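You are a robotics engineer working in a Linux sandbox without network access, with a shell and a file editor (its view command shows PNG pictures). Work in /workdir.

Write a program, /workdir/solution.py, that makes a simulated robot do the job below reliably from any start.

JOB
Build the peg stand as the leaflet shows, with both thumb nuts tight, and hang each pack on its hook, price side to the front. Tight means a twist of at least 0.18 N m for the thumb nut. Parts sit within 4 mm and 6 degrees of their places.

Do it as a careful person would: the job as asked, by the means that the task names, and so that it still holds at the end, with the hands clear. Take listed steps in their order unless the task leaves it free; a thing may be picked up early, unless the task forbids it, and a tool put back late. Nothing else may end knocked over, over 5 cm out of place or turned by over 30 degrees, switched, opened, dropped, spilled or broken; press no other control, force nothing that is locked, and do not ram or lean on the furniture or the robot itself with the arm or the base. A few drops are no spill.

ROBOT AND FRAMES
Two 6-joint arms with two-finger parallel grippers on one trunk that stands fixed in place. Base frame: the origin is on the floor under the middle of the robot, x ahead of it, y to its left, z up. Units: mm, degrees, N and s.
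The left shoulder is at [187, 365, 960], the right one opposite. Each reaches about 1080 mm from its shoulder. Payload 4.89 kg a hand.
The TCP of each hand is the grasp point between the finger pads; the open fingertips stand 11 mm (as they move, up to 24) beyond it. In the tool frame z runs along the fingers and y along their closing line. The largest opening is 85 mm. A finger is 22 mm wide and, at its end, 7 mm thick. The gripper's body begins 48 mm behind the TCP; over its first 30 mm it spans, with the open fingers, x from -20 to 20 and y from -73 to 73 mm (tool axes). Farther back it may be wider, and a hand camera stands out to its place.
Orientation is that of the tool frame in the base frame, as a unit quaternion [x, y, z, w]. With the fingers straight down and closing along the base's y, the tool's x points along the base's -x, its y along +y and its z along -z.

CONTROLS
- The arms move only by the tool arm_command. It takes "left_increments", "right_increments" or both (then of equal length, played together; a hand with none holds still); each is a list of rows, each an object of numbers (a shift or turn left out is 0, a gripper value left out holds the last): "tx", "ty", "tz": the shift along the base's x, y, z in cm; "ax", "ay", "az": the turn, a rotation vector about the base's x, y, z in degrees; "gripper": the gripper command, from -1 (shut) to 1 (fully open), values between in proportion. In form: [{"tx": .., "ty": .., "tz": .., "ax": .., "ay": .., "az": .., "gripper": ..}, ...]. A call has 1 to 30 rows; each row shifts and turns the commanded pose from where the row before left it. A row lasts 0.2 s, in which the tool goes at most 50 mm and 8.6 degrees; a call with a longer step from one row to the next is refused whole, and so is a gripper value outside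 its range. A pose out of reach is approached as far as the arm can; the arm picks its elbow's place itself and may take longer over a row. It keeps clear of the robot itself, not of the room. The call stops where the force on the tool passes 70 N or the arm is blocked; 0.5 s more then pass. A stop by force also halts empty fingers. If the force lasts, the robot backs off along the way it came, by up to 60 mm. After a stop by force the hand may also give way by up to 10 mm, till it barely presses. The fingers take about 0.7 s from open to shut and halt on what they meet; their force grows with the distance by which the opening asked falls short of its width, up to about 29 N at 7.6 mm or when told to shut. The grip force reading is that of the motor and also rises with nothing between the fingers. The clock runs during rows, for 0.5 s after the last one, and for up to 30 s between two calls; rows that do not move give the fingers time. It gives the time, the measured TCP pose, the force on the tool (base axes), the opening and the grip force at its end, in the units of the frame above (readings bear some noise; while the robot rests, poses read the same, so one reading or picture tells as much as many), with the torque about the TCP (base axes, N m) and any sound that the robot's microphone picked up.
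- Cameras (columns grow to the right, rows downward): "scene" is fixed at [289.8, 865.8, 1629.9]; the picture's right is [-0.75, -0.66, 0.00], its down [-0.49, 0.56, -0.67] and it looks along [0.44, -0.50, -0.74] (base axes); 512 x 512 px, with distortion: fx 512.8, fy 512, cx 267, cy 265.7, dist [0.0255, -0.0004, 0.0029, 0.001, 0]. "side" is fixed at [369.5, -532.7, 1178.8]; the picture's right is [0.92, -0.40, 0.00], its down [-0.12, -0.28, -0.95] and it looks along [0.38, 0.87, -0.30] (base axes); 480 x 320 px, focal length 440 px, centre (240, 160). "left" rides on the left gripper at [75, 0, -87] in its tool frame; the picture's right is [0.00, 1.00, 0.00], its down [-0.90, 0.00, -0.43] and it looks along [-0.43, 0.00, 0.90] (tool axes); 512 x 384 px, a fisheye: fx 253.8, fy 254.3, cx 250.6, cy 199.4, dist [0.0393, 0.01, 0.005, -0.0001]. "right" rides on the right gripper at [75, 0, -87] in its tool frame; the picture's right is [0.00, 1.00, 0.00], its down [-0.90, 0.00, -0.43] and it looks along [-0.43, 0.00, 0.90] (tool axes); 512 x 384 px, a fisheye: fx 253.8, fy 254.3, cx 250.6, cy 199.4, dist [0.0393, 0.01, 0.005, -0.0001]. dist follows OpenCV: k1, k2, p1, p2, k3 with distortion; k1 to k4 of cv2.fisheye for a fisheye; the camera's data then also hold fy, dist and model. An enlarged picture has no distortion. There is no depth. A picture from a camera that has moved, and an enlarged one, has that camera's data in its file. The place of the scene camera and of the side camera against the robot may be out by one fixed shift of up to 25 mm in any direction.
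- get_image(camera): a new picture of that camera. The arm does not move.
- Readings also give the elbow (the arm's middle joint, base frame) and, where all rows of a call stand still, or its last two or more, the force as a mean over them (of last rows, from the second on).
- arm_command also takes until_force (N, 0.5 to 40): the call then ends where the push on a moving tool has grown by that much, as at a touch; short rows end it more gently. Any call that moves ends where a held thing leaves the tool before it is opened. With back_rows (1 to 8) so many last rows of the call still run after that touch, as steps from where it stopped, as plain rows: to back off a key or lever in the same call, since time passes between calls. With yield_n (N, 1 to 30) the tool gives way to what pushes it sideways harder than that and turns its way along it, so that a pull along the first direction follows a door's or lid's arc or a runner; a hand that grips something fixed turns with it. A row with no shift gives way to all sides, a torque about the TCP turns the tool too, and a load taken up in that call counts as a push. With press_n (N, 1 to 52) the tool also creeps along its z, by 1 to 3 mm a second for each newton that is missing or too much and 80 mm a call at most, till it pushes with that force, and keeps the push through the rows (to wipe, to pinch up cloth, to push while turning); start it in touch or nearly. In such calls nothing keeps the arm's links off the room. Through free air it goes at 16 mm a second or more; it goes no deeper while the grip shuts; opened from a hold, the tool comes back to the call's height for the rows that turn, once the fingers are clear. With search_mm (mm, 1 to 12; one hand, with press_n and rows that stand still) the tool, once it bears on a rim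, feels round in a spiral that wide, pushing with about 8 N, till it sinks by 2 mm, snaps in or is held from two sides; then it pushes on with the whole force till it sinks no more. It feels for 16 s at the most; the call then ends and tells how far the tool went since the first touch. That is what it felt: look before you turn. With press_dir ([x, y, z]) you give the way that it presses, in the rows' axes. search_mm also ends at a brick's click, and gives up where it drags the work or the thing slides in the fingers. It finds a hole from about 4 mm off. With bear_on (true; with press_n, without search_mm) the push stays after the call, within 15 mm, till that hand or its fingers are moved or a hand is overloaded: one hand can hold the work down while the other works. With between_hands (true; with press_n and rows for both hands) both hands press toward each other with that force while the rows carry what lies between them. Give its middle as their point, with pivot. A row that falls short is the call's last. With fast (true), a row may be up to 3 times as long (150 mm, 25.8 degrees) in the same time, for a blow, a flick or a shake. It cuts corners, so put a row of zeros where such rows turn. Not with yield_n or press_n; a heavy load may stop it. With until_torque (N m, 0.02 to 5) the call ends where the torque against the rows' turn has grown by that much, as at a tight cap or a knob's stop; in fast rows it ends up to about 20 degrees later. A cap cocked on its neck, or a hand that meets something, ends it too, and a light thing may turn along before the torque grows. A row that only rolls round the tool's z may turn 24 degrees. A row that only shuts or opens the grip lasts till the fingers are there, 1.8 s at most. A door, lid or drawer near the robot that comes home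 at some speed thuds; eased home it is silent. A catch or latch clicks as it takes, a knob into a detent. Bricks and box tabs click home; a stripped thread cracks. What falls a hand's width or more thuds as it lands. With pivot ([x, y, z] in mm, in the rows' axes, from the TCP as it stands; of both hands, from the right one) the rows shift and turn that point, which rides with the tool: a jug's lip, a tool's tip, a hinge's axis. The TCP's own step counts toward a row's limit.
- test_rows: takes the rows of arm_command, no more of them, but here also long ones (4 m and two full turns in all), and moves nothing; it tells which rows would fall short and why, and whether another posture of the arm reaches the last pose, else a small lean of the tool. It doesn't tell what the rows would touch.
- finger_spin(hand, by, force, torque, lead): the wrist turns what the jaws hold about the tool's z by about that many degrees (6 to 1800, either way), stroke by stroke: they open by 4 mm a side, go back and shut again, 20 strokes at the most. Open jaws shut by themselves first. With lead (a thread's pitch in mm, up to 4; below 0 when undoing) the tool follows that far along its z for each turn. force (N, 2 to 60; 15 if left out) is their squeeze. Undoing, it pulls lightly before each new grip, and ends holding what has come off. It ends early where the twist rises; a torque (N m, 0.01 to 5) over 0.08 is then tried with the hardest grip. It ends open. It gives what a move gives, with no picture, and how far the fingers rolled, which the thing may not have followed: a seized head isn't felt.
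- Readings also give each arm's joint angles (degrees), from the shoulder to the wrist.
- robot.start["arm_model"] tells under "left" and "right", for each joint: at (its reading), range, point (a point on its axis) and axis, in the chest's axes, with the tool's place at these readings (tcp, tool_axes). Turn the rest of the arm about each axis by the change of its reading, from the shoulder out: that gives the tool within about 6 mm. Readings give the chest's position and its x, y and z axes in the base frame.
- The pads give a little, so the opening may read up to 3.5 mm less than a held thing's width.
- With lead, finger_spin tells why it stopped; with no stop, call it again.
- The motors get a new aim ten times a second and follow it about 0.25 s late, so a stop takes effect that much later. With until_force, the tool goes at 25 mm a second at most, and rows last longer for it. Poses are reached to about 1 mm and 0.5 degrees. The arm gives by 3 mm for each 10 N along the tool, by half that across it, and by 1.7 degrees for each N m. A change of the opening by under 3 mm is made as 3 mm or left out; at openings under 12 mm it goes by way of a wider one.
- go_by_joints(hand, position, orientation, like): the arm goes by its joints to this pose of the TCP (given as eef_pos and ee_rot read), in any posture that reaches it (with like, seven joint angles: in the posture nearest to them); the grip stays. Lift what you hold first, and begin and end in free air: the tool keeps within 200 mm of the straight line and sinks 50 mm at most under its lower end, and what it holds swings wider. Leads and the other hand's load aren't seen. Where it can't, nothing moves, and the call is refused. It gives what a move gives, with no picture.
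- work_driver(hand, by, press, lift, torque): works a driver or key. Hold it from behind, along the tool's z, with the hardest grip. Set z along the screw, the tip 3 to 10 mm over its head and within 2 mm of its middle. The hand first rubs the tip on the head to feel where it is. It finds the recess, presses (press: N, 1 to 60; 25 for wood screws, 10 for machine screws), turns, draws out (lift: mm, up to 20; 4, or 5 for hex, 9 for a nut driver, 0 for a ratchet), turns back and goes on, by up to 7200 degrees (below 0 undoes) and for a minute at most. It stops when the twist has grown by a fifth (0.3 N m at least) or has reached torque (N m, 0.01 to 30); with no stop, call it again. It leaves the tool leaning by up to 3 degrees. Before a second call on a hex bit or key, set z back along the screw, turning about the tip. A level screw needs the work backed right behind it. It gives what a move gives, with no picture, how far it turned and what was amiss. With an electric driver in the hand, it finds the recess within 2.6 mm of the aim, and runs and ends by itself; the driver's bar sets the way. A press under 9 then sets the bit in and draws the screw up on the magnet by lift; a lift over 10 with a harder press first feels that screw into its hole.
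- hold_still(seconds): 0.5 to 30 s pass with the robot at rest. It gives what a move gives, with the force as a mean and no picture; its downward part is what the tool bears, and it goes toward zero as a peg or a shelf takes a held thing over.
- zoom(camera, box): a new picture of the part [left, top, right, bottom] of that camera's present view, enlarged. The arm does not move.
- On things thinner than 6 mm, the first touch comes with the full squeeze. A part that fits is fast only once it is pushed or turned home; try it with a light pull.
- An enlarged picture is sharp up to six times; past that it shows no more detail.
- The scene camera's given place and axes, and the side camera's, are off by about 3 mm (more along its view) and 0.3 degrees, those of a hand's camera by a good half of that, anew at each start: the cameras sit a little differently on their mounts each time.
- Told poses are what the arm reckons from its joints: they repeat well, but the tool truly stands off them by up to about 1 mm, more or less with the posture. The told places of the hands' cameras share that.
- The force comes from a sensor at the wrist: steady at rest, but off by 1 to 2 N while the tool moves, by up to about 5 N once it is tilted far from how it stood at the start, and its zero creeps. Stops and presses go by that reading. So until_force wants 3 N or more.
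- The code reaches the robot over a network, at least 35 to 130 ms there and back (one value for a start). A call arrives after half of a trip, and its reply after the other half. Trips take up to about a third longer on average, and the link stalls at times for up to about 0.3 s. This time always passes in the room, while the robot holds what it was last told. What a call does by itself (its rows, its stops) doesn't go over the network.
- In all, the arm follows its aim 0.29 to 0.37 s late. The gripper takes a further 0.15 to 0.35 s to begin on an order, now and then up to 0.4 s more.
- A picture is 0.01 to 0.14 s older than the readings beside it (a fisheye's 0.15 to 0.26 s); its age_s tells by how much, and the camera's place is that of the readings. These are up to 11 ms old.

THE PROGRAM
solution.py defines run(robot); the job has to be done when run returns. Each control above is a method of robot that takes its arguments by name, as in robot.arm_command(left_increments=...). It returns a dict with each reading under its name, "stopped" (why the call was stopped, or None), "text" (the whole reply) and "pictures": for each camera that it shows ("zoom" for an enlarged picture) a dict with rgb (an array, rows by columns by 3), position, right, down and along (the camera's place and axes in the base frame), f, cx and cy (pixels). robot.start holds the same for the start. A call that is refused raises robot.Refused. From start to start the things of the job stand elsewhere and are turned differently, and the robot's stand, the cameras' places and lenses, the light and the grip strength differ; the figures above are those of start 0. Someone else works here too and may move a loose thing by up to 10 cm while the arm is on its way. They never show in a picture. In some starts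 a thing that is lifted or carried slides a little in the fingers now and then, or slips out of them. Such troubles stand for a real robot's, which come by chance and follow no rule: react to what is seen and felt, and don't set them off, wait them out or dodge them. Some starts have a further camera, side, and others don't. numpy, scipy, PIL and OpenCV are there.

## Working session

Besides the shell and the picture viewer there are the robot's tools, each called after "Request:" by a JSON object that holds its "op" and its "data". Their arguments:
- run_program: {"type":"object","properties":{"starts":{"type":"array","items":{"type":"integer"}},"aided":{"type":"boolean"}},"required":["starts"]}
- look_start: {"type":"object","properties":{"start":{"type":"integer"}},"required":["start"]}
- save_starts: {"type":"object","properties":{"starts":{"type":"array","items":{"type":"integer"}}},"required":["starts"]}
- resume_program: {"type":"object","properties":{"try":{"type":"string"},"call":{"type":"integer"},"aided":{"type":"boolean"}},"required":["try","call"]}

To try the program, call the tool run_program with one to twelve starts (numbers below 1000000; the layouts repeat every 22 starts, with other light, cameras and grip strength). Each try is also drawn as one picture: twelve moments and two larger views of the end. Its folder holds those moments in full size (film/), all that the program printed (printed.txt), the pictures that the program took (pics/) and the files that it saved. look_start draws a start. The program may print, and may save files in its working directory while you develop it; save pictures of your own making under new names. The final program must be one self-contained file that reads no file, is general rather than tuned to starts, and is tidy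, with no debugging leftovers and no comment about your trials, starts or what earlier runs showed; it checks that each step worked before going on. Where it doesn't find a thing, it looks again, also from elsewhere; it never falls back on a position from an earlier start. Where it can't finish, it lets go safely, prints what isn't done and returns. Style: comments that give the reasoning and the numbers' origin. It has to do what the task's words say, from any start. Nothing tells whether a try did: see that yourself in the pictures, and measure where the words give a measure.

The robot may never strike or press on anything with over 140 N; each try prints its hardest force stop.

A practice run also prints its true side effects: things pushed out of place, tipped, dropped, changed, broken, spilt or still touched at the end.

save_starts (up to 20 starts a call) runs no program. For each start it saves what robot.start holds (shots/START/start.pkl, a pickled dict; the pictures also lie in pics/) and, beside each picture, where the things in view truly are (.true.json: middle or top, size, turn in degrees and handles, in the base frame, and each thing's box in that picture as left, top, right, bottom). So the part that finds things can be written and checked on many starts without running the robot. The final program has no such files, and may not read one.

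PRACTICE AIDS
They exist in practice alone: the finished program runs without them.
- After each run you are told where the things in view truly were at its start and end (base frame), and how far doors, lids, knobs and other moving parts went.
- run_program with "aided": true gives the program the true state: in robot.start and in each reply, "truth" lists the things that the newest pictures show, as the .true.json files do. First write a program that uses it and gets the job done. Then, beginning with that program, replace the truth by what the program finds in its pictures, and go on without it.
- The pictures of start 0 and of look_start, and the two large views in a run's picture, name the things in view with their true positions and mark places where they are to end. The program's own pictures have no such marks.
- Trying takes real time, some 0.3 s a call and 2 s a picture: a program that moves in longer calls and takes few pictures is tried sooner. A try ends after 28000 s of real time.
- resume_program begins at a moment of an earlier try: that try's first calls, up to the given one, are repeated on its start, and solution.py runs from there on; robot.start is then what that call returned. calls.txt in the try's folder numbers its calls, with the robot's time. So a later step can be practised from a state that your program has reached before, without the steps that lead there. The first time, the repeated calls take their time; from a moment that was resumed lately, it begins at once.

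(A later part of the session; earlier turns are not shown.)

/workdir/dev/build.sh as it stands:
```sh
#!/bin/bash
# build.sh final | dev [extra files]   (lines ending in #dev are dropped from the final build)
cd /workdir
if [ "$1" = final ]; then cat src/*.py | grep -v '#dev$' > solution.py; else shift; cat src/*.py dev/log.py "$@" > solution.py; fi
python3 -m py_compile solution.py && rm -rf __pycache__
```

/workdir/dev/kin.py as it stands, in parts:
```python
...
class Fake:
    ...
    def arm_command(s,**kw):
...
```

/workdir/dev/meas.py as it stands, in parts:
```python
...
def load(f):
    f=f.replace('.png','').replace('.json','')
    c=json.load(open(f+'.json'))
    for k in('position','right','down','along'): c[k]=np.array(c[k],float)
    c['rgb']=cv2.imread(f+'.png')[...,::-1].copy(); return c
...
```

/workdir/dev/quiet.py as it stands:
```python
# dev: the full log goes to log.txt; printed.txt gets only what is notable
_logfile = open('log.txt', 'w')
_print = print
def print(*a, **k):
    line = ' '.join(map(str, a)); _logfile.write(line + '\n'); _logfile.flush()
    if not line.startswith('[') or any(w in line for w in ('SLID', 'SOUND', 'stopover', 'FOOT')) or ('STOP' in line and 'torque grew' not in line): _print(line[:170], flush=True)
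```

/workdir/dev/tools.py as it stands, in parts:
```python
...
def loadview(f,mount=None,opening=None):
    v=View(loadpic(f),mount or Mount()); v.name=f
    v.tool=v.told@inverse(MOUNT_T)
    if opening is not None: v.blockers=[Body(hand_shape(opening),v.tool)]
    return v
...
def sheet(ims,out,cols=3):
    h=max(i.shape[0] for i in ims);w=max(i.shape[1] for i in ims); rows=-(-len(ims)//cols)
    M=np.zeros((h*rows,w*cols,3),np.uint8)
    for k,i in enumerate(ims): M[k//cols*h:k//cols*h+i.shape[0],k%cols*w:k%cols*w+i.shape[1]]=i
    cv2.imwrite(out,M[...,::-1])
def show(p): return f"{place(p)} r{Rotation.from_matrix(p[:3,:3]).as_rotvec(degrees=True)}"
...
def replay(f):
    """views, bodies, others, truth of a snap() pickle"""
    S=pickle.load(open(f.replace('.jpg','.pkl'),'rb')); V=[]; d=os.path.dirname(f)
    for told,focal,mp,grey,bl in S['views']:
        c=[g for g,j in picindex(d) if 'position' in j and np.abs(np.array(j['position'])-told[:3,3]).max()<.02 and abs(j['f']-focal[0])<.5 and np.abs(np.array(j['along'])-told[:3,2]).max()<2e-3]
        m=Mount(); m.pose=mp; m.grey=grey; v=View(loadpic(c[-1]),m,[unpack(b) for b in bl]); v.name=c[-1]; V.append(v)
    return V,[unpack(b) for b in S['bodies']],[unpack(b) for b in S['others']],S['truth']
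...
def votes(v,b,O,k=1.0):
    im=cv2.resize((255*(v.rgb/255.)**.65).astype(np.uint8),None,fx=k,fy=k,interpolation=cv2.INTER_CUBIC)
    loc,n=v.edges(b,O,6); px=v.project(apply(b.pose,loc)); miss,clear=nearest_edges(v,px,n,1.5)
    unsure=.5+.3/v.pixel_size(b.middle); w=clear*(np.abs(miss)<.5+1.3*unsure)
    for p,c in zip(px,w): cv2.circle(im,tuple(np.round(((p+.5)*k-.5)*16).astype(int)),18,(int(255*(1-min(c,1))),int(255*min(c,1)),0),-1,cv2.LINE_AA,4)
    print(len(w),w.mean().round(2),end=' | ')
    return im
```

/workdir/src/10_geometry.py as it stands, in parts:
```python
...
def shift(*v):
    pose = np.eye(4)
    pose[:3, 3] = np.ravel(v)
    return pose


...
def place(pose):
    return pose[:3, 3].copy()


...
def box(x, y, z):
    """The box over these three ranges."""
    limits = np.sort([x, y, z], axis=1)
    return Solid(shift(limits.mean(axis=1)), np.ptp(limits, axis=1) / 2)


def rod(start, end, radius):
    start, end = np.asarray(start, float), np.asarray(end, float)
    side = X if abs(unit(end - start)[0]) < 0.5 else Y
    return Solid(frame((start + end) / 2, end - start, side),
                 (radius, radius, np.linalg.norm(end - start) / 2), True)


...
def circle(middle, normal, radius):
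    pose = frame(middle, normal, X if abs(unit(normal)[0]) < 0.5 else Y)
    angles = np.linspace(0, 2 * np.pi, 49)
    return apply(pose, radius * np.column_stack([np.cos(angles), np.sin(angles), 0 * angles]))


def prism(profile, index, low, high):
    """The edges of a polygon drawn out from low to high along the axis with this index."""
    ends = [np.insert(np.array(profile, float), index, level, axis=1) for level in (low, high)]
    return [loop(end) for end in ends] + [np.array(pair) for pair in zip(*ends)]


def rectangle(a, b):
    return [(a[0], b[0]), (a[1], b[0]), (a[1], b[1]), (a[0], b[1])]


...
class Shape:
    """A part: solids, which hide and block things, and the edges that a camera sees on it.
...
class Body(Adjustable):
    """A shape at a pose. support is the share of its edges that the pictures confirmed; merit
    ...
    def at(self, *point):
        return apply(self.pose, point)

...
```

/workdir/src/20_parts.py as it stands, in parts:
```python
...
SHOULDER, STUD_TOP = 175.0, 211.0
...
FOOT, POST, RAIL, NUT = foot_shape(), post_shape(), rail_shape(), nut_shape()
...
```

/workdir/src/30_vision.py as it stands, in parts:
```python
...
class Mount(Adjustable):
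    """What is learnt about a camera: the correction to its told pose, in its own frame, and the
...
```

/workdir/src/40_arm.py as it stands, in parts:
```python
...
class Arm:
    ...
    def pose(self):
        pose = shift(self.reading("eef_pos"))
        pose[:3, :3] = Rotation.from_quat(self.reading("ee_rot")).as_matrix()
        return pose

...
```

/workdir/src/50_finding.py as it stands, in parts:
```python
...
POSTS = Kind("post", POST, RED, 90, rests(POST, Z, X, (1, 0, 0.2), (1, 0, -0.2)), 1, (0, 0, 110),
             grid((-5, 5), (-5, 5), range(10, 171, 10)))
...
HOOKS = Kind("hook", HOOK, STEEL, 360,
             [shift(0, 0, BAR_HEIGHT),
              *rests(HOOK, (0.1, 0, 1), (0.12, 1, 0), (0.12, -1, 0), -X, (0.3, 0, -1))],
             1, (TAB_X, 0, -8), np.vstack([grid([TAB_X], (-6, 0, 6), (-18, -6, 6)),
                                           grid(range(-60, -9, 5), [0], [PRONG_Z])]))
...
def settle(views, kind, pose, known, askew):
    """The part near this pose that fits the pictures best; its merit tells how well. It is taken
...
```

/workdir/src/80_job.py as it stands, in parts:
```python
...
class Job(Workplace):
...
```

```bash
cd /workdir && cat > /tmp/short.py <<'E'
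_fill0 = Job.fill
def _fill(self, seat):
    if seat.kind is HOOKS or seat.setbacks: raise RuntimeError('enough')
    return _fill0(self, seat)
Job.fill = _fill
E
dev/build.sh dev dev/quiet.py /tmp/short.py; cat dev/tools.py
```

```text
import json,glob,sys,os
_src=''.join(open(f).read() for f in sorted(glob.glob('/workdir/src/*.py')))
exec(compile(_src,'src','exec'),globals())
np.set_printoptions(precision=2,suppress=True,linewidth=170)
def loadpic(f):
    f=f.replace('.png','').replace('.json','')
    c=json.load(open(f+'.json')); c['rgb']=cv2.imread(f+'.png')[...,::-1].copy(); return c
MOUNT_T=frame((75,0,-87),(-0.4312,0,0.9023),np.array([-0.9023,0,-0.4312]))
def loadview(f,mount=None,opening=None):
    v=View(loadpic(f),mount or Mount()); v.name=f
    v.tool=v.told@inverse(MOUNT_T)
    if opening is not None: v.blockers=[Body(hand_shape(opening),v.tool)]
    return v
def overlay(v,bodies,k=1.5,gamma=0.65,others=()):
    im=cv2.resize((255*(v.rgb/255.)**gamma).astype(np.uint8),None,fx=k,fy=k,interpolation=cv2.INTER_CUBIC)
    for b in bodies:
        loc,n=v.edges(b,[o for o in (*bodies,*others) if o is not b],6)
        for p in v.project(apply(b.pose,loc)):
            cv2.circle(im,tuple(np.round(((p+.5)*k-.5)*16).astype(int)),12,(0,255,0),-1,cv2.LINE_AA,4)
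    return im
def sheet(ims,out,cols=3):
    h=max(i.shape[0] for i in ims);w=max(i.shape[1] for i in ims); rows=-(-len(ims)//cols)
    M=np.zeros((h*rows,w*cols,3),np.uint8)
    for k,i in enumerate(ims): M[k//cols*h:k//cols*h+i.shape[0],k%cols*w:k%cols*w+i.shape[1]]=i
    cv2.imwrite(out,M[...,::-1])
def show(p): return f"{place(p)} r{Rotation.from_matrix(p[:3,:3]).as_rotvec(degrees=True)}"
def calib010(s):
    fs=sorted(glob.glob(f'/workdir/runs/010_start{s}/pics/*_zoom.png'))
    m=Mount(); V=[loadview(f,m,85) for f in fs[3:16]]
    foot=Body(FOOT,shift(860,370,749),(2,2,2,.2,.2,1)); fit(V,[foot],[m],reach=14)
    return m,foot,fs
def wire(v,body,im,k=1,col=(255,255,0)):
    for so in body.shape.solids:
        c=np.array(list(itertools.product((-1,1),repeat=3)))
        for i in range(8):
            for j in range(i):
                if np.abs(c[i]-c[j]).sum()==2:
                    pts=apply(body.pose@so.pose,np.linspace(c[i],c[j],8)*so.half)
                    if (apply(inverse(v.pose),pts)[:,2]<5).any(): continue
                    p=((v.project(pts)+.5)*k-.5)
                    cv2.polylines(im,[np.round(p*16).astype(np.int32)],False,col,1,cv2.LINE_AA,4)
    return im
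def survey011(s):
    fs=sorted(glob.glob(f'/workdir/runs/011_start{s}/pics/*_zoom.png')); m=Mount()
    V=[loadview(f,m,85) for f in fs]
    T=json.load(open(f'/workdir/runs/011_start{s}/truth.json'))
    return m,V,T
def setgrey(m,V):
    sh,px=V[0].pixels_of(apply(shift(860,370,749),grid(range(-50,10,5),range(-100,101,10),[6])))
    g=np.median(V[0].rgb[px],axis=0); m.grey=g/g.mean()
def log(*a): pass
def snap(*a): pass
def err(*a): return ''
import pickle
SH=dict(post=POST,rail=RAIL,nut=NUT,hook=HOOK,pack=PACK,foot=FOOT)
def unpack(t):
    b=Body(SH[t[0]] if t[0] in SH else hand_shape(t[0]),t[1],t[3],t[4]); b.guess=t[2]; return b
@functools.lru_cache(None)
def picindex(d): return [(f,json.load(open(f))) for f in sorted(glob.glob(d+'/pics/*.json'))]
def replay(f):
    """views, bodies, others, truth of a snap() pickle"""
    S=pickle.load(open(f.replace('.jpg','.pkl'),'rb')); V=[]; d=os.path.dirname(f)
    for told,focal,mp,grey,bl in S['views']:
        c=[g for g,j in picindex(d) if 'position' in j and np.abs(np.array(j['position'])-told[:3,3]).max()<.02 and abs(j['f']-focal[0])<.5 and np.abs(np.array(j['along'])-told[:3,2]).max()<2e-3]
        m=Mount(); m.pose=mp; m.grey=grey; v=View(loadpic(c[-1]),m,[unpack(b) for b in bl]); v.name=c[-1]; V.append(v)
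    return V,[unpack(b) for b in S['bodies']],[unpack(b) for b in S['others']],S['truth']
def terr(b,T):
    nm=[k for k in SH if SH[k] is b.shape][0]; c=[np.array(t['centre']) for t in T or [] if nm in t['name'].split()]
    return b.middle-min(c,key=lambda c:np.linalg.norm(c-b.middle)) if c else None
def tilt(b): return angle_between(b.pose[:3,2],Z)
def near(b,T):
    nm=[k for k in SH if SH[k] is b.shape][0]; c=[t for t in T or [] if nm in t['name'].split() and 'centre' in t]
    return min(c,key=lambda t:np.linalg.norm(np.array(t['centre'])-b.middle)) if c else None
def kind_of(t):
    n=t['name']
    for w,k in (('post',POSTS),('rail',RAILS),('nut',NUTS),('hook',HOOKS),('infuser',PACKS['orange']),('stopper',PACKS['green']),('pourer',PACKS['blue'])):
        if w in n.split(): return k
def verdict(b,T):
    t=near(b,T); e=np.linalg.norm(b.middle-t['centre']); return f"m{getattr(b,'merit',0):.2f} e{e:.1f} t{tilt(b):.0f}/{t['tilt']}"
def votes(v,b,O,k=1.0):
    im=cv2.resize((255*(v.rgb/255.)**.65).astype(np.uint8),None,fx=k,fy=k,interpolation=cv2.INTER_CUBIC)
    loc,n=v.edges(b,O,6); px=v.project(apply(b.pose,loc)); miss,clear=nearest_edges(v,px,n,1.5)
    unsure=.5+.3/v.pixel_size(b.middle); w=clear*(np.abs(miss)<.5+1.3*unsure)
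    for p,c in zip(px,w): cv2.circle(im,tuple(np.round(((p+.5)*k-.5)*16).astype(int)),18,(int(255*(1-min(c,1))),int(255*min(c,1)),0),-1,cv2.LINE_AA,4)
    print(len(w),w.mean().round(2),end=' | ')
    return im
```

Request:
{"op": "run_program", "data": {"starts": [0], "aided": true}}

```text
start 0: the program crashed; ended at 234 s after 113 calls; force stops 0; side effects: none; picture: runs/030_start0/film.png
truly, at the start (base frame, mm): stand post middle [710.0, 700.0, 854.0], turned -90.0 degrees; stand post middle [710.0, 610.0, 854.0], turned -90.0 degrees; notched rail middle [704.0, 438.0, 761.0], turned 93.0 degrees; display hook middle [861.0, 745.0, 781.0], turned -90.0 degrees; tea infuser pack middle [855.0, 68.0, 805.0], turned -90.0 degrees; display hook middle [861.0, 670.0, 781.0], turned -90.0 degrees; bottle stopper pack middle [855.0, -19.0, 805.0], turned -90.0 degrees; display hook middle [861.0, 595.0, 781.0], turned -90.0 degrees; oil pourer pack middle [855.0, 155.0, 805.0], turned -90.0 degrees; thumb nut middle [715.0, 130.0, 758.0], turned -90.0 degrees; thumb nut middle [715.0, 45.0, 758.0], turned -90.0 degrees; tea towel middle [773.0, -147.0, 780.0], its own corners [[745.0, -114.0, 745.0], [868.0, -192.0, 745.0], [837.0, -108.0, 745.0], [672.0, -121.0, 745.0]], 17% lying open; blue towel tub middle [790.0, -165.0, 767.0], turned -90.0 degrees
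truly, at the end (base frame, mm): stand post middle [860.0, 240.0, 860.0], turned -90.0 degrees; stand post middle [860.0, 500.0, 860.0], turned -90.0 degrees; notched rail middle [652.0, 421.0, 761.0], turned 106.0 degrees; display hook middle [861.0, 745.0, 781.0], turned -90.0 degrees; tea infuser pack middle [855.0, 68.0, 805.0], turned -90.0 degrees; display hook middle [861.0, 670.0, 781.0], turned -90.0 degrees; bottle stopper pack middle [855.0, -19.0, 805.0], turned -90.0 degrees; display hook middle [861.0, 595.0, 781.0], turned -90.0 degrees; oil pourer pack middle [855.0, 155.0, 805.0], turned -90.0 degrees; thumb nut middle [715.0, 130.0, 758.0], turned -90.0 degrees; thumb nut middle [715.0, 45.0, 758.0], turned -90.0 degrees; brown work board middle [795.0, 370.0, 764.0], turned -90.0 degrees; stand foot middle [823.0, 370.0, 769.0], turned -90.0 degrees; peg stand leaflet middle [1092.0, 426.0, 873.0], turned -92.0 degrees
rail: the rail is no longer where it was
Traceback (most recent call last):
  File "solution.py", line 2158, in run
    attempt(job.build)
    ~~~~~~~^^^^^^^^^^^
  File "solution.py", line 2146, in attempt
    step()
    ~~~~^^
  File "solution.py", line 2126, in build
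    self.fill(seat)
    ~~~~~~~~~^^^^^^
  File "solution.py", line 2260, in _fill
    if seat.kind is HOOKS or seat.setbacks: raise RuntimeError('enough')
                                            ^^^^^^^^^^^^^^^^^^^^^^^^^^^^
RuntimeError: enough
```

```bash
cd /workdir && ls runs/030_start0 | head -40; cat runs/030_start0/log.txt | cut -c1-200 | sed -n 1,60p; cat > dev/t24.py <<'E'
exec(open('dev/tools.py').read())
st=pickle.load(open(sorted(glob.glob('runs/030_start0/state*.pkl'))[-1],'rb'))
m=Mount(); m.pose,m.grey=st['mounts'][0]
foot=Body(FOOT,st['foot'])
lp=Body(POST,st['seats']['left post'][0]); rp=Body(POST,st['seats']['right post'][0])
rail=Body(RAIL,shift(860.5,369.2,930.5)); nut=Body(NUT,shift(860,499.5,955.5))
ims=[]
for pair in ((230,233),(239,241)):
    V=[loadview(f'runs/028_start0/pics/{n}_zoom.png',m,38) for n in pair]
    b=lp if pair[0]==230 else rp
    O=[o for o in (foot,lp,rp,rail,nut) if o is not b]
    p=settle(V,POSTS,b.pose,O,False)
    print(show(b.pose),b.at(0,0,STUD_TOP),'->',show(p.pose),p.at(0,0,STUD_TOP),p.merit,p.support)
    ims+=[votes(v,p,O,1.4) for v in V]
sheet(ims,'v/a.png',2)
E
python3 dev/t24.py
```

```text
calls.txt
film
film.png
log.txt
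o0022_survey.jpg
o0022_survey.pkl
o0055_inspect.jpg
o0055_inspect.pkl
o0057_hover.jpg
o0057_hover.pkl
o0065_helper.jpg
o0065_helper.pkl
o0067_hand.jpg
o0067_hand.pkl
o0070_hand.jpg
o0070_hand.pkl
o0079_check.jpg
o0079_check.pkl
o0083_inspect.jpg
o0083_inspect.pkl
o0085_hover.jpg
o0085_hover.pkl
o0092_helper.jpg
o0092_helper.pkl
o0094_hand.jpg
o0094_hand.pkl
o0097_hand.jpg
o0097_hand.pkl
o0106_check.jpg
o0106_check.pkl
o0110_inspect.jpg
o0110_inspect.pkl
o0112_hover.jpg
o0112_hover.pkl
pics
printed.txt
solution.py
state0051.pkl
state0079.pkl
state0106.pkl
[22 30s] foot [858.6 369.  748.8]r[0. 0. 0.] 0.77 board [793.6 368.9 873.8] [155. 430. 125.]
[22 30s] stock post  [707.9 699.4 853.6] m0.58 s0.60 t0/0 err[-2.1 -0.6  0.3]; [706.8 609.9 856.2] m0.58 s0.64 t0/0 err[-3.2 -0.1  2.8];
[22 30s] stock orange pack  [852.   67.  805.8] m0.72 s0.74 t2/0 err[-3.  -1.   0.8];
[22 30s] stock green pack  [852.5 -19.5 805.2] m0.69 s0.75 t1/0 err[-2.5 -0.5  0.2];
[22 30s] stock blue pack  [853.9 153.9 804.5] m0.70 s0.76 t1/0 err[-1.1 -1.1 -0.5];
[22 30s] stock rail  [702.5 437.  762.2] m0.83 s0.84 t0/0 err[-1.5 -1.   1.2];
[22 30s] stock thumb nut  [713.5 129.  757.6] m0.68 s0.69 t0/0 err[-1.5 -1.   0.6]; [713.3  44.1 757.9] m0.63 s0.64 t0/0 err[-1.7 -0.9  0.9];
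[22 30s] stock hook  [862.7 669.6 775.8] m0.57 s0.58 t0/1 err[ 1.7 -0.4 -5.2]; [860.  594.1 782.4] m0.51 s0.52 t0/1 err[-1.  -0.9  1.4]; [864.2 745.8 777.2] m0.38 s0.41 t1/1 err[ 3.2  0.8 -3.8];
[48 107s] calibrated 13 [859.9 370.1 748.8]r[-0.  0. -0.] 0.62 [ 1.   0.3 -1. ]r[-0.2 -0.  -0.3]
[51 111s] order [(('orange', 'green', 'blue'), 0.54), (('green', 'blue', 'orange'), 0.05)]
[51 111s] checkpoint
[55 118s]    settle post [0.6]
[55 118s] examined post [709.6 609.9 854.2] m0.60 s0.63 t0/0 err[-0.4 -0.1  0.9]
[55 118s] plan  0 0.18 0 [859.9 500.1 754.8]r[-0.  0. -0.] 
[57 122s] hover 0.70 [709.6 610.1 854.2] m0.00 s0.66 t0/0 err[-0.4  0.1  0.8]
[60 128s] gripped 16.00 [709.7 610.1 917.7]r[  -0.7 -179.9    0.1]
[65 138s] helper [ 610.6  151.7 1153.1]r[-48.5 117.3  24.9] [ 0.6  0.1 -0.6]r[0.  0.1 0.1] [0.72]
[67 138s] in hand  [ 0.2 -0.7 -0.3] 0.79 [ 0.2 -0.4 -0.3] 0.78 [859.4 500.3 925.5] m0.00 s0.79 t0/0 err[-0.6  0.3  1.2]
[70 142s] in hand  [ 0.1 -0.3  0. ] 0.77 [0.1 0.2 0. ] 0.76 [859.7 500.4 905.2] m0.00 s0.77 t0/0 err[-0.3  0.4  1.8]
[72 150s] peck [0. 0.] 1.74 [0.3 0.  0.5]
[79 165s]    settle post [0.62]
[79 165s] check left post True [-0.7 -0.1  0.7  0.1  0.1 -0.5] [859.5 499.9 860.3] m0.62 s0.69 t0/0 err[-0.5 -0.1  1. ]
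[79 165s] checkpoint
[83 173s]    settle post [0.59]
[83 173s] examined post [709.5 699.9 854.3] m0.59 s0.64 t0/0 err[-0.4 -0.1  1. ]
[83 173s] plan  0 0.13 0 [859.8 240.1 754.9]r[-0.  0. -0.] 
[85 177s] hover 0.73 [709.6 699.9 854.3] m0.00 s0.67 t0/0 err[-0.4 -0.1  0.9]
[88 184s] gripped 16.00 [709.8 700.  917.9]r[  -0.8 -179.8    0.1]
[92 195s] helper [ 610.7  150.9 1152.7]r[-48.4 117.5  25.4] [ 0.4  0.4 -1.3]r[0.  0.1 0. ] [0.68, 0.53]
[94 195s] in hand  [ 0.1 -0.7 -0.4] 0.72 [-0.3 -1.4 -0.1] 0.74 [859.3 240.7 924.4] m0.00 s0.72 t0/0 err[ 0.3 -0.3  1.1]
[97 198s] in hand  [-0.1 -0.2  0. ] 0.73 [-0.   0.9 -0.1] 0.73 [859.5 240.6 904.6] m0.00 s0.73 t0/0 err[-0.5 -0.4  1.2]
[99 206s] peck [0. 0.] 1.27 [ 0.  -0.3  0.3]
[106 220s]    settle post [0.58]
[106 220s] check right post True [ 0.4  0.3  0.   0.1 -0.2  1.6] [859.9 240.3 859.8] m0.58 s0.65 t0/0 err[-0.1  0.3  0.4]
[106 220s] checkpoint
[110 228s]    settle rail [0.75, 0.61]
[110 228s] examined rail [703.9 437.8 762.6] m0.75 s0.76 t0/0 err[-0.1 -0.2  1.6]
[110 228s] plan  0 44.26 0 [859.6 370.  929.8]r[ 0.  0. -0.] 
[112 232s] hover 0.03 [703.7 437.8 763. ] m0.00 s0.51 t1/0 err[51.7 16.8  2. ]
rail: the rail is no longer where it was
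[113 234s] recover [703.8 437.  839.7]r[123.9 130.6   0.4] 26.40 False [([652, 421, 761], 106.0, 0)]
[113 234s] checkpoint
[859.27 500.02 755.45] r[ 0.09  0.1  -0.54] [859.65 499.69 966.45] -> [859.71 500.54 755.01] r[ 0.14 -0.12 -2.27] [859.26 500.02 966.01] 0.5247279293737165 0.6702649698376906
115 0.65 | 120 0.69 | [860.2  240.38 754.91] r[ 0.04 -0.17  1.56] [859.58 240.23 965.91] -> [860.75 239.89 755.59] r[0.06 0.74 2.94] [863.49 239.74 966.57] 0.5116410117303786 0.6315744519618852
130 0.58 | 124 0.67 | 
```

View /workdir/v/a.png

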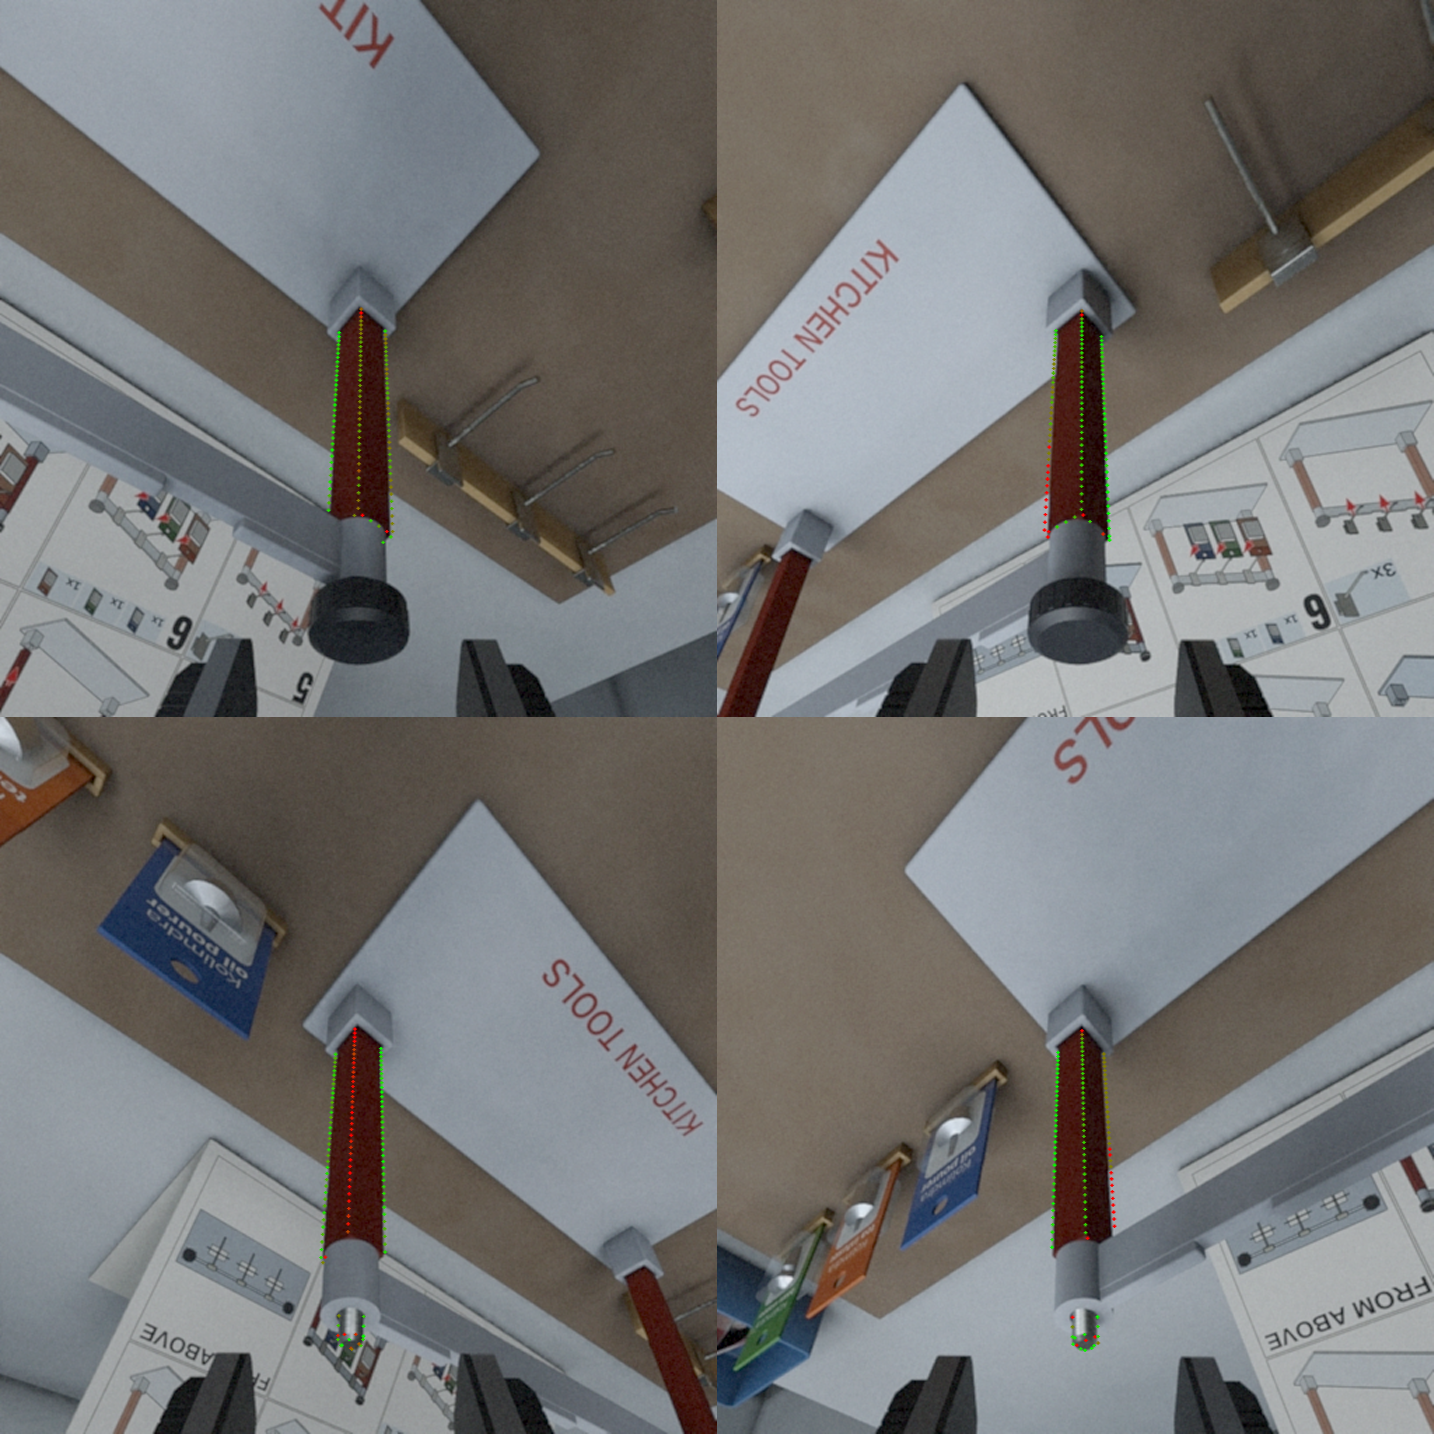

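```bash
cd /workdir && cat > /tmp/res.py <<'E'
def run(robot):
    last = 0
    for dx in (0, -1, -2, -3, -4, -5, -6):
        robot.arm_command(left_increments=[{'tx': (dx - last) / 10}, {}, {}]); last = dx
        r = robot.arm_command(left_increments=[{'tz': -0.25}] * 10, until_force=5)
        T = robot.get_image(camera='right').get('truth') or []
        print(dx, r['left_eef_pos'], r['left_wrist_force'], [(t['name'][-4:], t.get('centre'), t.get('tilt')) for t in T if 'centre' in t and t['centre'][1] < 400 and t['centre'][2] > 850 and 'leaflet' not in t['name']])
        robot.arm_command(left_increments=[{'tz': (1000.8 - r['left_eef_pos'][2]) / 10}, {}, {}])
E
dev/build.sh dev /tmp/res.py
```

```text
(no output)
```

Request:
{"op": "resume_program", "data": {"try": "028_start0", "call": 229, "aided": true}}

```text
start 0: the program ran to its end; ended at 555 s after 28 calls; force stops 0; side effects: ps nut is still touched; picture: runs/031_start0/film.png
truly, at the start (base frame, mm): stand post middle [710.0, 700.0, 854.0], turned -90.0 degrees; stand post middle [710.0, 610.0, 854.0], turned -90.0 degrees; notched rail middle [704.0, 438.0, 761.0], turned 93.0 degrees; display hook middle [861.0, 745.0, 781.0], turned -90.0 degrees; tea infuser pack middle [855.0, 68.0, 805.0], turned -90.0 degrees; display hook middle [861.0, 670.0, 781.0], turned -90.0 degrees; bottle stopper pack middle [855.0, -19.0, 805.0], turned -90.0 degrees; display hook middle [861.0, 595.0, 781.0], turned -90.0 degrees; oil pourer pack middle [855.0, 155.0, 805.0], turned -90.0 degrees; thumb nut middle [715.0, 130.0, 758.0], turned -90.0 degrees; thumb nut middle [715.0, 45.0, 758.0], turned -90.0 degrees; tea towel middle [773.0, -147.0, 780.0], its own corners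 [[745.0, -114.0, 745.0], [868.0, -192.0, 745.0], [837.0, -108.0, 745.0], [672.0, -121.0, 745.0]], 17% lying open; blue towel tub middle [790.0, -165.0, 767.0], turned -90.0 degrees
truly, at the end (base frame, mm): stand post middle [860.0, 240.0, 860.0], turned -90.0 degrees; stand post middle [860.0, 500.0, 860.0], turned -92.0 degrees; notched rail middle [860.0, 369.0, 942.0], turned -90.0 degrees; display hook middle [861.0, 745.0, 781.0], turned -90.0 degrees; tea infuser pack middle [855.0, 68.0, 805.0], turned -90.0 degrees; display hook middle [861.0, 670.0, 781.0], turned -90.0 degrees; bottle stopper pack middle [855.0, -19.0, 805.0], turned -90.0 degrees; display hook middle [861.0, 595.0, 781.0], turned -90.0 degrees; oil pourer pack middle [855.0, 155.0, 805.0], turned -90.0 degrees; thumb nut middle [860.0, 500.0, 964.0], turned -110.0 degrees; thumb nut middle [859.0, 240.0, 982.0], turned -90.0 degrees; stand foot middle [823.0, 370.0, 769.0], turned -90.0 degrees; brown work board middle [795.0, 370.0, 764.0], turned -90.0 degrees; peg stand leaflet middle [1092.0, 426.0, 873.0], turned -92.0 degrees
0 [864.0, 239.7, 993.2] [0.0, -0.3, 0.9] [('post', [860.0, 240.0, 861.0], 0), ('rail', [861.0, 369.0, 942.0], 0), (' nut', [864.0, 240.0, 975.0], 1)]
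-1 [863.8, 239.4, 993.3] [0.1, -0.5, 1.1] [('post', [860.0, 240.0, 860.0], 0), ('rail', [861.0, 369.0, 942.0], 0), (' nut', [864.0, 239.0, 975.0], 1)]
-2 [862.8, 239.3, 993.2] [0.2, 0.0, 1.2] [('post', [860.0, 240.0, 860.0], 0), ('rail', [860.0, 369.0, 942.0], 0), (' nut', [863.0, 239.0, 975.0], 1)]
-3 [861.1, 239.9, 989.5] [-0.2, -0.3, 0.5] [('post', [861.0, 240.0, 860.0], 0), ('rail', [861.0, 369.0, 942.0], 0), (' nut', [861.0, 240.0, 971.0], 0)]
-4 [860.2, 239.9, 989.7] [-0.2, -0.3, 0.4] [('post', [860.0, 240.0, 860.0], 0), ('rail', [860.0, 369.0, 942.0], 0), (' nut', [860.0, 240.0, 971.0], 0)]
-5 [859.4, 240.0, 990.0] [0.1, -0.1, 0.8] [('post', [860.0, 240.0, 860.0], 0), ('rail', [860.0, 369.0, 942.0], 0), (' nut', [859.0, 240.0, 971.0], 0)]
-6 [858.6, 239.8, 989.8] [0.2, -0.3, 1.2] [('post', [859.0, 240.0, 861.0], 0), ('rail', [859.0, 369.0, 942.0], 0), (' nut', [858.0, 240.0, 971.0], 0)]
```

```bash
cd /workdir && cat > dev/t25.py <<'E'
exec(open('dev/tools.py').read())
def variant(h=None, r=None):
    stud=rod(Z * SHOULDER, Z * (STUD_TOP - 1.3), 4); tips=[circle(Z * (STUD_TOP - 1.3), Z, 4), circle(Z * STUD_TOP, Z, 2.7)]
    if h: return Shape([box((-h,h),(-h,h),(0,SHOULDER)),stud], prism(rectangle((-h,h),(-h,h)),2,0,SHOULDER)+tips)
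    c=8-r; d=c+r*0.7072
    so=[box((-8,8),(-c,c),(0,SHOULDER)),box((-c,c),(-8,8),(0,SHOULDER)),stud]+[rod((x,y,0),(x,y,SHOULDER),r) for x,y in rectangle((-c,c),(-c,c))]
    prof=[(8,-c),(8,c),(c,8),(-c,8),(-8,c),(-8,-c),(-c,-8),(c,-8)]
    ed=prism(prof,2,0,SHOULDER)[:2]+prism(rectangle((-d,d),(-d,d)),2,0,SHOULDER)[2:]
    return Shape(so,ed+tips)
cases=[]
for f in sorted(glob.glob('runs/0[23]*/o*_check.pkl')):
    S=pickle.load(open(f,'rb'))
    if S['bodies'][0][0]=='post': cases.append(f)
print(len(cases)); cases=cases[int(sys.argv[1])::2][::2]
R={}
for f in cases:
    try: V,B,O,T=replay(f)
    except Exception as e: continue
    b=B[0]; y=500 if b.pose[1,3]>370 else 240
    if np.linalg.norm(place(b.pose)-(860,y,755))>4: continue
    line=f[5:30]
    for name,sh in (('8',variant(8)),('7.7',variant(7.7)),('7.5',variant(7.5)),('7.3',variant(7.3)),('r1.5',variant(r=1.5)),('r2',variant(r=2)),('r2.5',variant(r=2.5))):
        POSTS.shape=sh
        p=settle(V,POSTS,shift(860,y,755),O,False); s=p.at(0,0,STUD_TOP)-(860,y,966)
        R.setdefault(name,[]).append([*s,p.support]); line+=f" | {s[0]:.1f} {s[1]:.1f} {p.support:.2f}"
    print(line,flush=True)
for k,v in R.items(): v=np.array(v); print(k,v.mean(0),v.std(0),np.abs(v[:,:2]-np.median(v[:,:2],0)).max(0))
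E
export OMP_NUM_THREADS=1; (python3 dev/t25.py 0 > /tmp/a0.txt 2>&1 &) ; python3 dev/t25.py 1 > /tmp/a1.txt 2>&1; sleep 5; cat /tmp/a0.txt /tmp/a1.txt
```

```text
64
020_start1/o0077_check.pk | -0.3 -0.5 0.68 | -0.3 -0.4 0.81 | -0.3 -0.4 0.83 | -0.4 -0.4 0.80 | -0.3 -0.4 0.88 | -0.3 -0.4 0.88 | -0.3 -0.4 0.83
020_start22/o0100_check.p | -0.8 -0.6 0.66 | -0.8 -0.5 0.78 | -0.8 -0.5 0.80 | -0.7 -0.5 0.77 | -0.7 -0.5 0.87 | -0.7 -0.5 0.86 | -0.8 -0.5 0.81
020_start3/o0073_check.pk | -0.3 -1.0 0.73 | -0.3 -0.9 0.82 | -0.3 -0.9 0.82 | -0.3 -0.9 0.77 | -0.2 -0.9 0.87 | -0.3 -0.9 0.85 | -0.3 -0.9 0.79
020_start3/o0228_check.pk | -0.5 -0.7 0.71 | -0.3 -0.5 0.82 | -0.3 -0.5 0.82 | -0.5 -0.6 0.77 | -0.3 -0.5 0.87 | -0.4 -0.5 0.85 | -0.5 -0.5 0.78
020_start5/o0210_check.pk | 0.4 -0.9 0.73 | 0.4 -0.9 0.80 | 0.4 -0.9 0.80 | 0.3 -1.0 0.73 | 0.4 -0.9 0.86 | 0.3 -1.0 0.82 | 0.2 -1.0 0.75
025_start2/o0079_check.pk | 0.2 -0.4 0.75 | 0.3 -0.3 0.83 | 0.3 -0.3 0.83 | 0.3 -0.4 0.78 | 0.4 -0.3 0.88 | 0.3 -0.3 0.86 | 0.3 -0.4 0.80
025_start3/o0106_check.pk | -0.3 -1.0 0.70 | -0.3 -1.0 0.79 | -0.3 -0.9 0.78 | -0.3 -1.0 0.73 | -0.3 -0.9 0.85 | -0.3 -1.0 0.82 | -0.3 -1.0 0.76
025_start7/o0201_check.pk | 2.6 0.9 0.76 | 2.8 1.0 0.85 | 2.7 0.9 0.85 | 2.6 0.9 0.79 | 2.8 1.0 0.90 | 2.7 0.9 0.87 | 2.5 0.8 0.79
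026_start4/o0155_check.pk | 0.3 -0.2 0.71 | 0.4 -0.1 0.84 | 0.4 -0.1 0.86 | 0.3 -0.1 0.83 | 0.4 -0.1 0.90 | 0.4 -0.1 0.89 | 0.3 -0.1 0.85
026_start4/o0342_check.pk | -0.3 -0.5 0.66 | 0.1 -0.4 0.88 | 0.1 -0.4 0.90 | -0.1 -0.3 0.87 | 0.2 -0.5 0.92 | 0.1 -0.4 0.91 | -0.0 -0.3 0.87
026_start8/o0092_check.pk | -0.4 -0.0 0.77 | -0.3 0.0 0.85 | -0.3 0.0 0.85 | -0.4 0.0 0.80 | -0.3 0.0 0.89 | -0.4 -0.0 0.87 | -0.4 -0.0 0.82
026_start8/o0177_check.pk | -0.2 -0.1 0.73 | -0.2 -0.1 0.81 | -0.2 -0.1 0.81 | -0.2 -0.1 0.75 | -0.2 -0.1 0.87 | -0.2 -0.1 0.85 | -0.2 -0.1 0.79
026_start8/o0384_check.pk | -1.2 0.0 0.66 | -0.5 0.0 0.81 | -0.5 -0.1 0.82 | -0.9 -0.0 0.78 | -0.4 0.0 0.88 | -0.5 -0.0 0.87 | -0.8 -0.0 0.80
027_start8/o0248_check.pk | -0.3 -0.6 0.76 | -0.2 -0.5 0.84 | -0.2 -0.5 0.84 | -0.3 -0.5 0.79 | -0.2 -0.6 0.90 | -0.2 -0.6 0.87 | -0.3 -0.6 0.81
027_start9/o0188_check.pk | -0.2 0.1 0.79 | -0.2 0.1 0.86 | -0.2 0.1 0.85 | -0.2 0.1 0.79 | -0.2 0.1 0.90 | -0.2 0.1 0.86 | -0.3 0.1 0.80
027_start9/o0327_check.pk | 3.0 -0.0 0.73 | 3.1 -0.1 0.81 | 3.0 -0.1 0.81 | 2.9 -0.2 0.75 | 3.1 -0.1 0.87 | 3.0 -0.1 0.84 | 2.8 -0.2 0.77
8 [ 0.11 -0.34  0.15  0.72] [1.08 0.47 0.72 0.04] [3.26 1.4 ]
7.7 [ 0.23 -0.29  0.2   0.83] [1.06 0.46 0.7  0.03] [3.27 1.34]
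7.5 [ 0.22 -0.29  0.31  0.83] [1.05 0.45 0.66 0.03] [3.23 1.26]
7.3 [ 0.14 -0.3   0.48  0.78] [1.04 0.45 0.62 0.03] [3.15 1.26]
r1.5 [ 0.26 -0.29  0.19  0.88] [1.06 0.45 0.79 0.02] [3.29 1.32]
r2 [ 0.2  -0.3   0.05  0.86] [1.04 0.45 0.74 0.02] [3.21 1.23]
r2.5 [ 0.12 -0.32  0.1   0.8 ] [1.02 0.44 0.75 0.03] [3.1  1.14]
64
020_start1/o0104_check.pk | -0.5 -0.6 0.64 | -0.5 -0.6 0.78 | -0.5 -0.5 0.80 | -0.5 -0.6 0.76 | -0.4 -0.6 0.86 | -0.5 -0.6 0.85 | -0.5 -0.6 0.81
020_start22/o0116_check.p | -0.6 -0.4 0.70 | -0.6 -0.3 0.82 | -0.6 -0.3 0.84 | -0.6 -0.3 0.81 | -0.5 -0.3 0.89 | -0.5 -0.3 0.88 | -0.6 -0.3 0.84
020_start3/o0100_check.pk | -0.7 -0.6 0.70 | -0.7 -0.5 0.79 | -0.7 -0.5 0.78 | -0.7 -0.5 0.74 | -0.7 -0.5 0.85 | -0.7 -0.6 0.83 | -0.7 -0.6 0.77
020_start3/o0386_check.pk | -0.7 -0.9 0.68 | -0.6 -0.9 0.78 | -0.6 -0.9 0.78 | -0.8 -1.0 0.74 | -0.6 -0.9 0.85 | -0.7 -0.9 0.82 | -0.8 -1.0 0.77
020_start6/o0073_check.pk | -0.8 -0.7 0.67 | -0.8 -0.6 0.81 | -0.7 -0.6 0.83 | -0.7 -0.6 0.80 | -0.7 -0.6 0.88 | -0.7 -0.6 0.88 | -0.7 -0.6 0.84
025_start2/o0106_check.pk | -0.1 -0.8 0.68 | -0.0 -0.8 0.77 | -0.1 -0.8 0.77 | -0.0 -0.8 0.72 | -0.1 -0.8 0.84 | -0.1 -0.8 0.82 | -0.1 -0.8 0.76
025_start3/o0201_check.pk | 2.7 -0.5 0.69 | 2.8 -0.6 0.79 | 2.8 -0.6 0.79 | 2.7 -0.7 0.73 | 2.9 -0.6 0.85 | 2.8 -0.6 0.83 | 2.6 -0.7 0.77
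025_start7/o0274_check.pk | -0.8 0.6 0.76 | -0.4 0.6 0.86 | -0.5 0.5 0.85 | -0.7 0.5 0.80 | -0.4 0.6 0.91 | -0.5 0.5 0.87 | -0.9 0.5 0.81
026_start4/o0173_check.pk | 0.1 -0.3 0.69 | 0.1 -0.3 0.83 | 0.1 -0.3 0.86 | 0.1 -0.3 0.83 | 0.2 -0.3 0.90 | 0.1 -0.3 0.89 | 0.1 -0.3 0.85
026_start4/o0350_check.pk | 3.0 -0.5 0.58 | 3.3 -0.5 0.79 | 3.4 -0.5 0.81 | 3.3 -0.6 0.77 | 3.4 -0.5 0.86 | 3.4 -0.5 0.86 | 3.3 -0.6 0.82
026_start8/o0151_check.pk | -0.3 -0.4 0.71 | -0.3 -0.3 0.80 | -0.3 -0.3 0.79 | -0.4 -0.3 0.75 | -0.3 -0.3 0.86 | -0.3 -0.3 0.84 | -0.3 -0.4 0.78
026_start8/o0240_check.pk | -0.5 -0.3 0.76 | -0.5 -0.3 0.86 | -0.5 -0.3 0.87 | -0.6 -0.3 0.81 | -0.5 -0.3 0.91 | -0.6 -0.3 0.88 | -0.7 -0.2 0.83
027_start8/o0111_check.pk | -0.4 -0.5 0.77 | -0.3 -0.5 0.85 | -0.3 -0.5 0.85 | -0.4 -0.5 0.80 | -0.3 -0.5 0.89 | -0.4 -0.5 0.87 | -0.4 -0.5 0.81
027_start8/o0252_check.pk | -0.7 -0.6 0.70 | -0.6 -0.6 0.79 | -0.7 -0.6 0.78 | -0.7 -0.6 0.73 | -0.6 -0.6 0.86 | -0.7 -0.6 0.83 | -0.7 -0.6 0.76
027_start9/o0224_check.pk | -0.1 -0.0 0.78 | -0.1 0.0 0.85 | -0.1 0.0 0.84 | -0.1 0.0 0.78 | -0.1 -0.0 0.89 | -0.1 -0.0 0.86 | -0.2 -0.0 0.79
027_start9/o0367_check.pk | 2.7 0.2 0.73 | 2.7 0.1 0.82 | 2.7 0.1 0.81 | 2.5 0.1 0.75 | 2.7 0.1 0.87 | 2.5 0.1 0.83 | 2.4 0.1 0.76
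8 [ 0.14 -0.4   0.3   0.7 ] [1.3  0.37 0.65 0.05] [3.47 1.15]
7.7 [ 0.22 -0.38  0.28  0.81] [1.34 0.35 0.62 0.03] [3.65 1.09]
7.5 [ 0.21 -0.38  0.33  0.82] [1.34 0.35 0.58 0.03] [3.77 1.05]
7.3 [ 0.15 -0.4   0.5   0.77] [1.32 0.36 0.55 0.03] [3.68 1.05]
r1.5 [ 0.24 -0.38  0.23  0.87] [1.35 0.35 0.63 0.02] [3.77 1.08]
r2 [ 0.19 -0.39  0.17  0.85] [1.34 0.35 0.64 0.02] [3.83 1.03]
r2.5 [ 0.12 -0.4   0.23  0.8 ] [1.32 0.35 0.67 0.03] [3.74 1.05]
```

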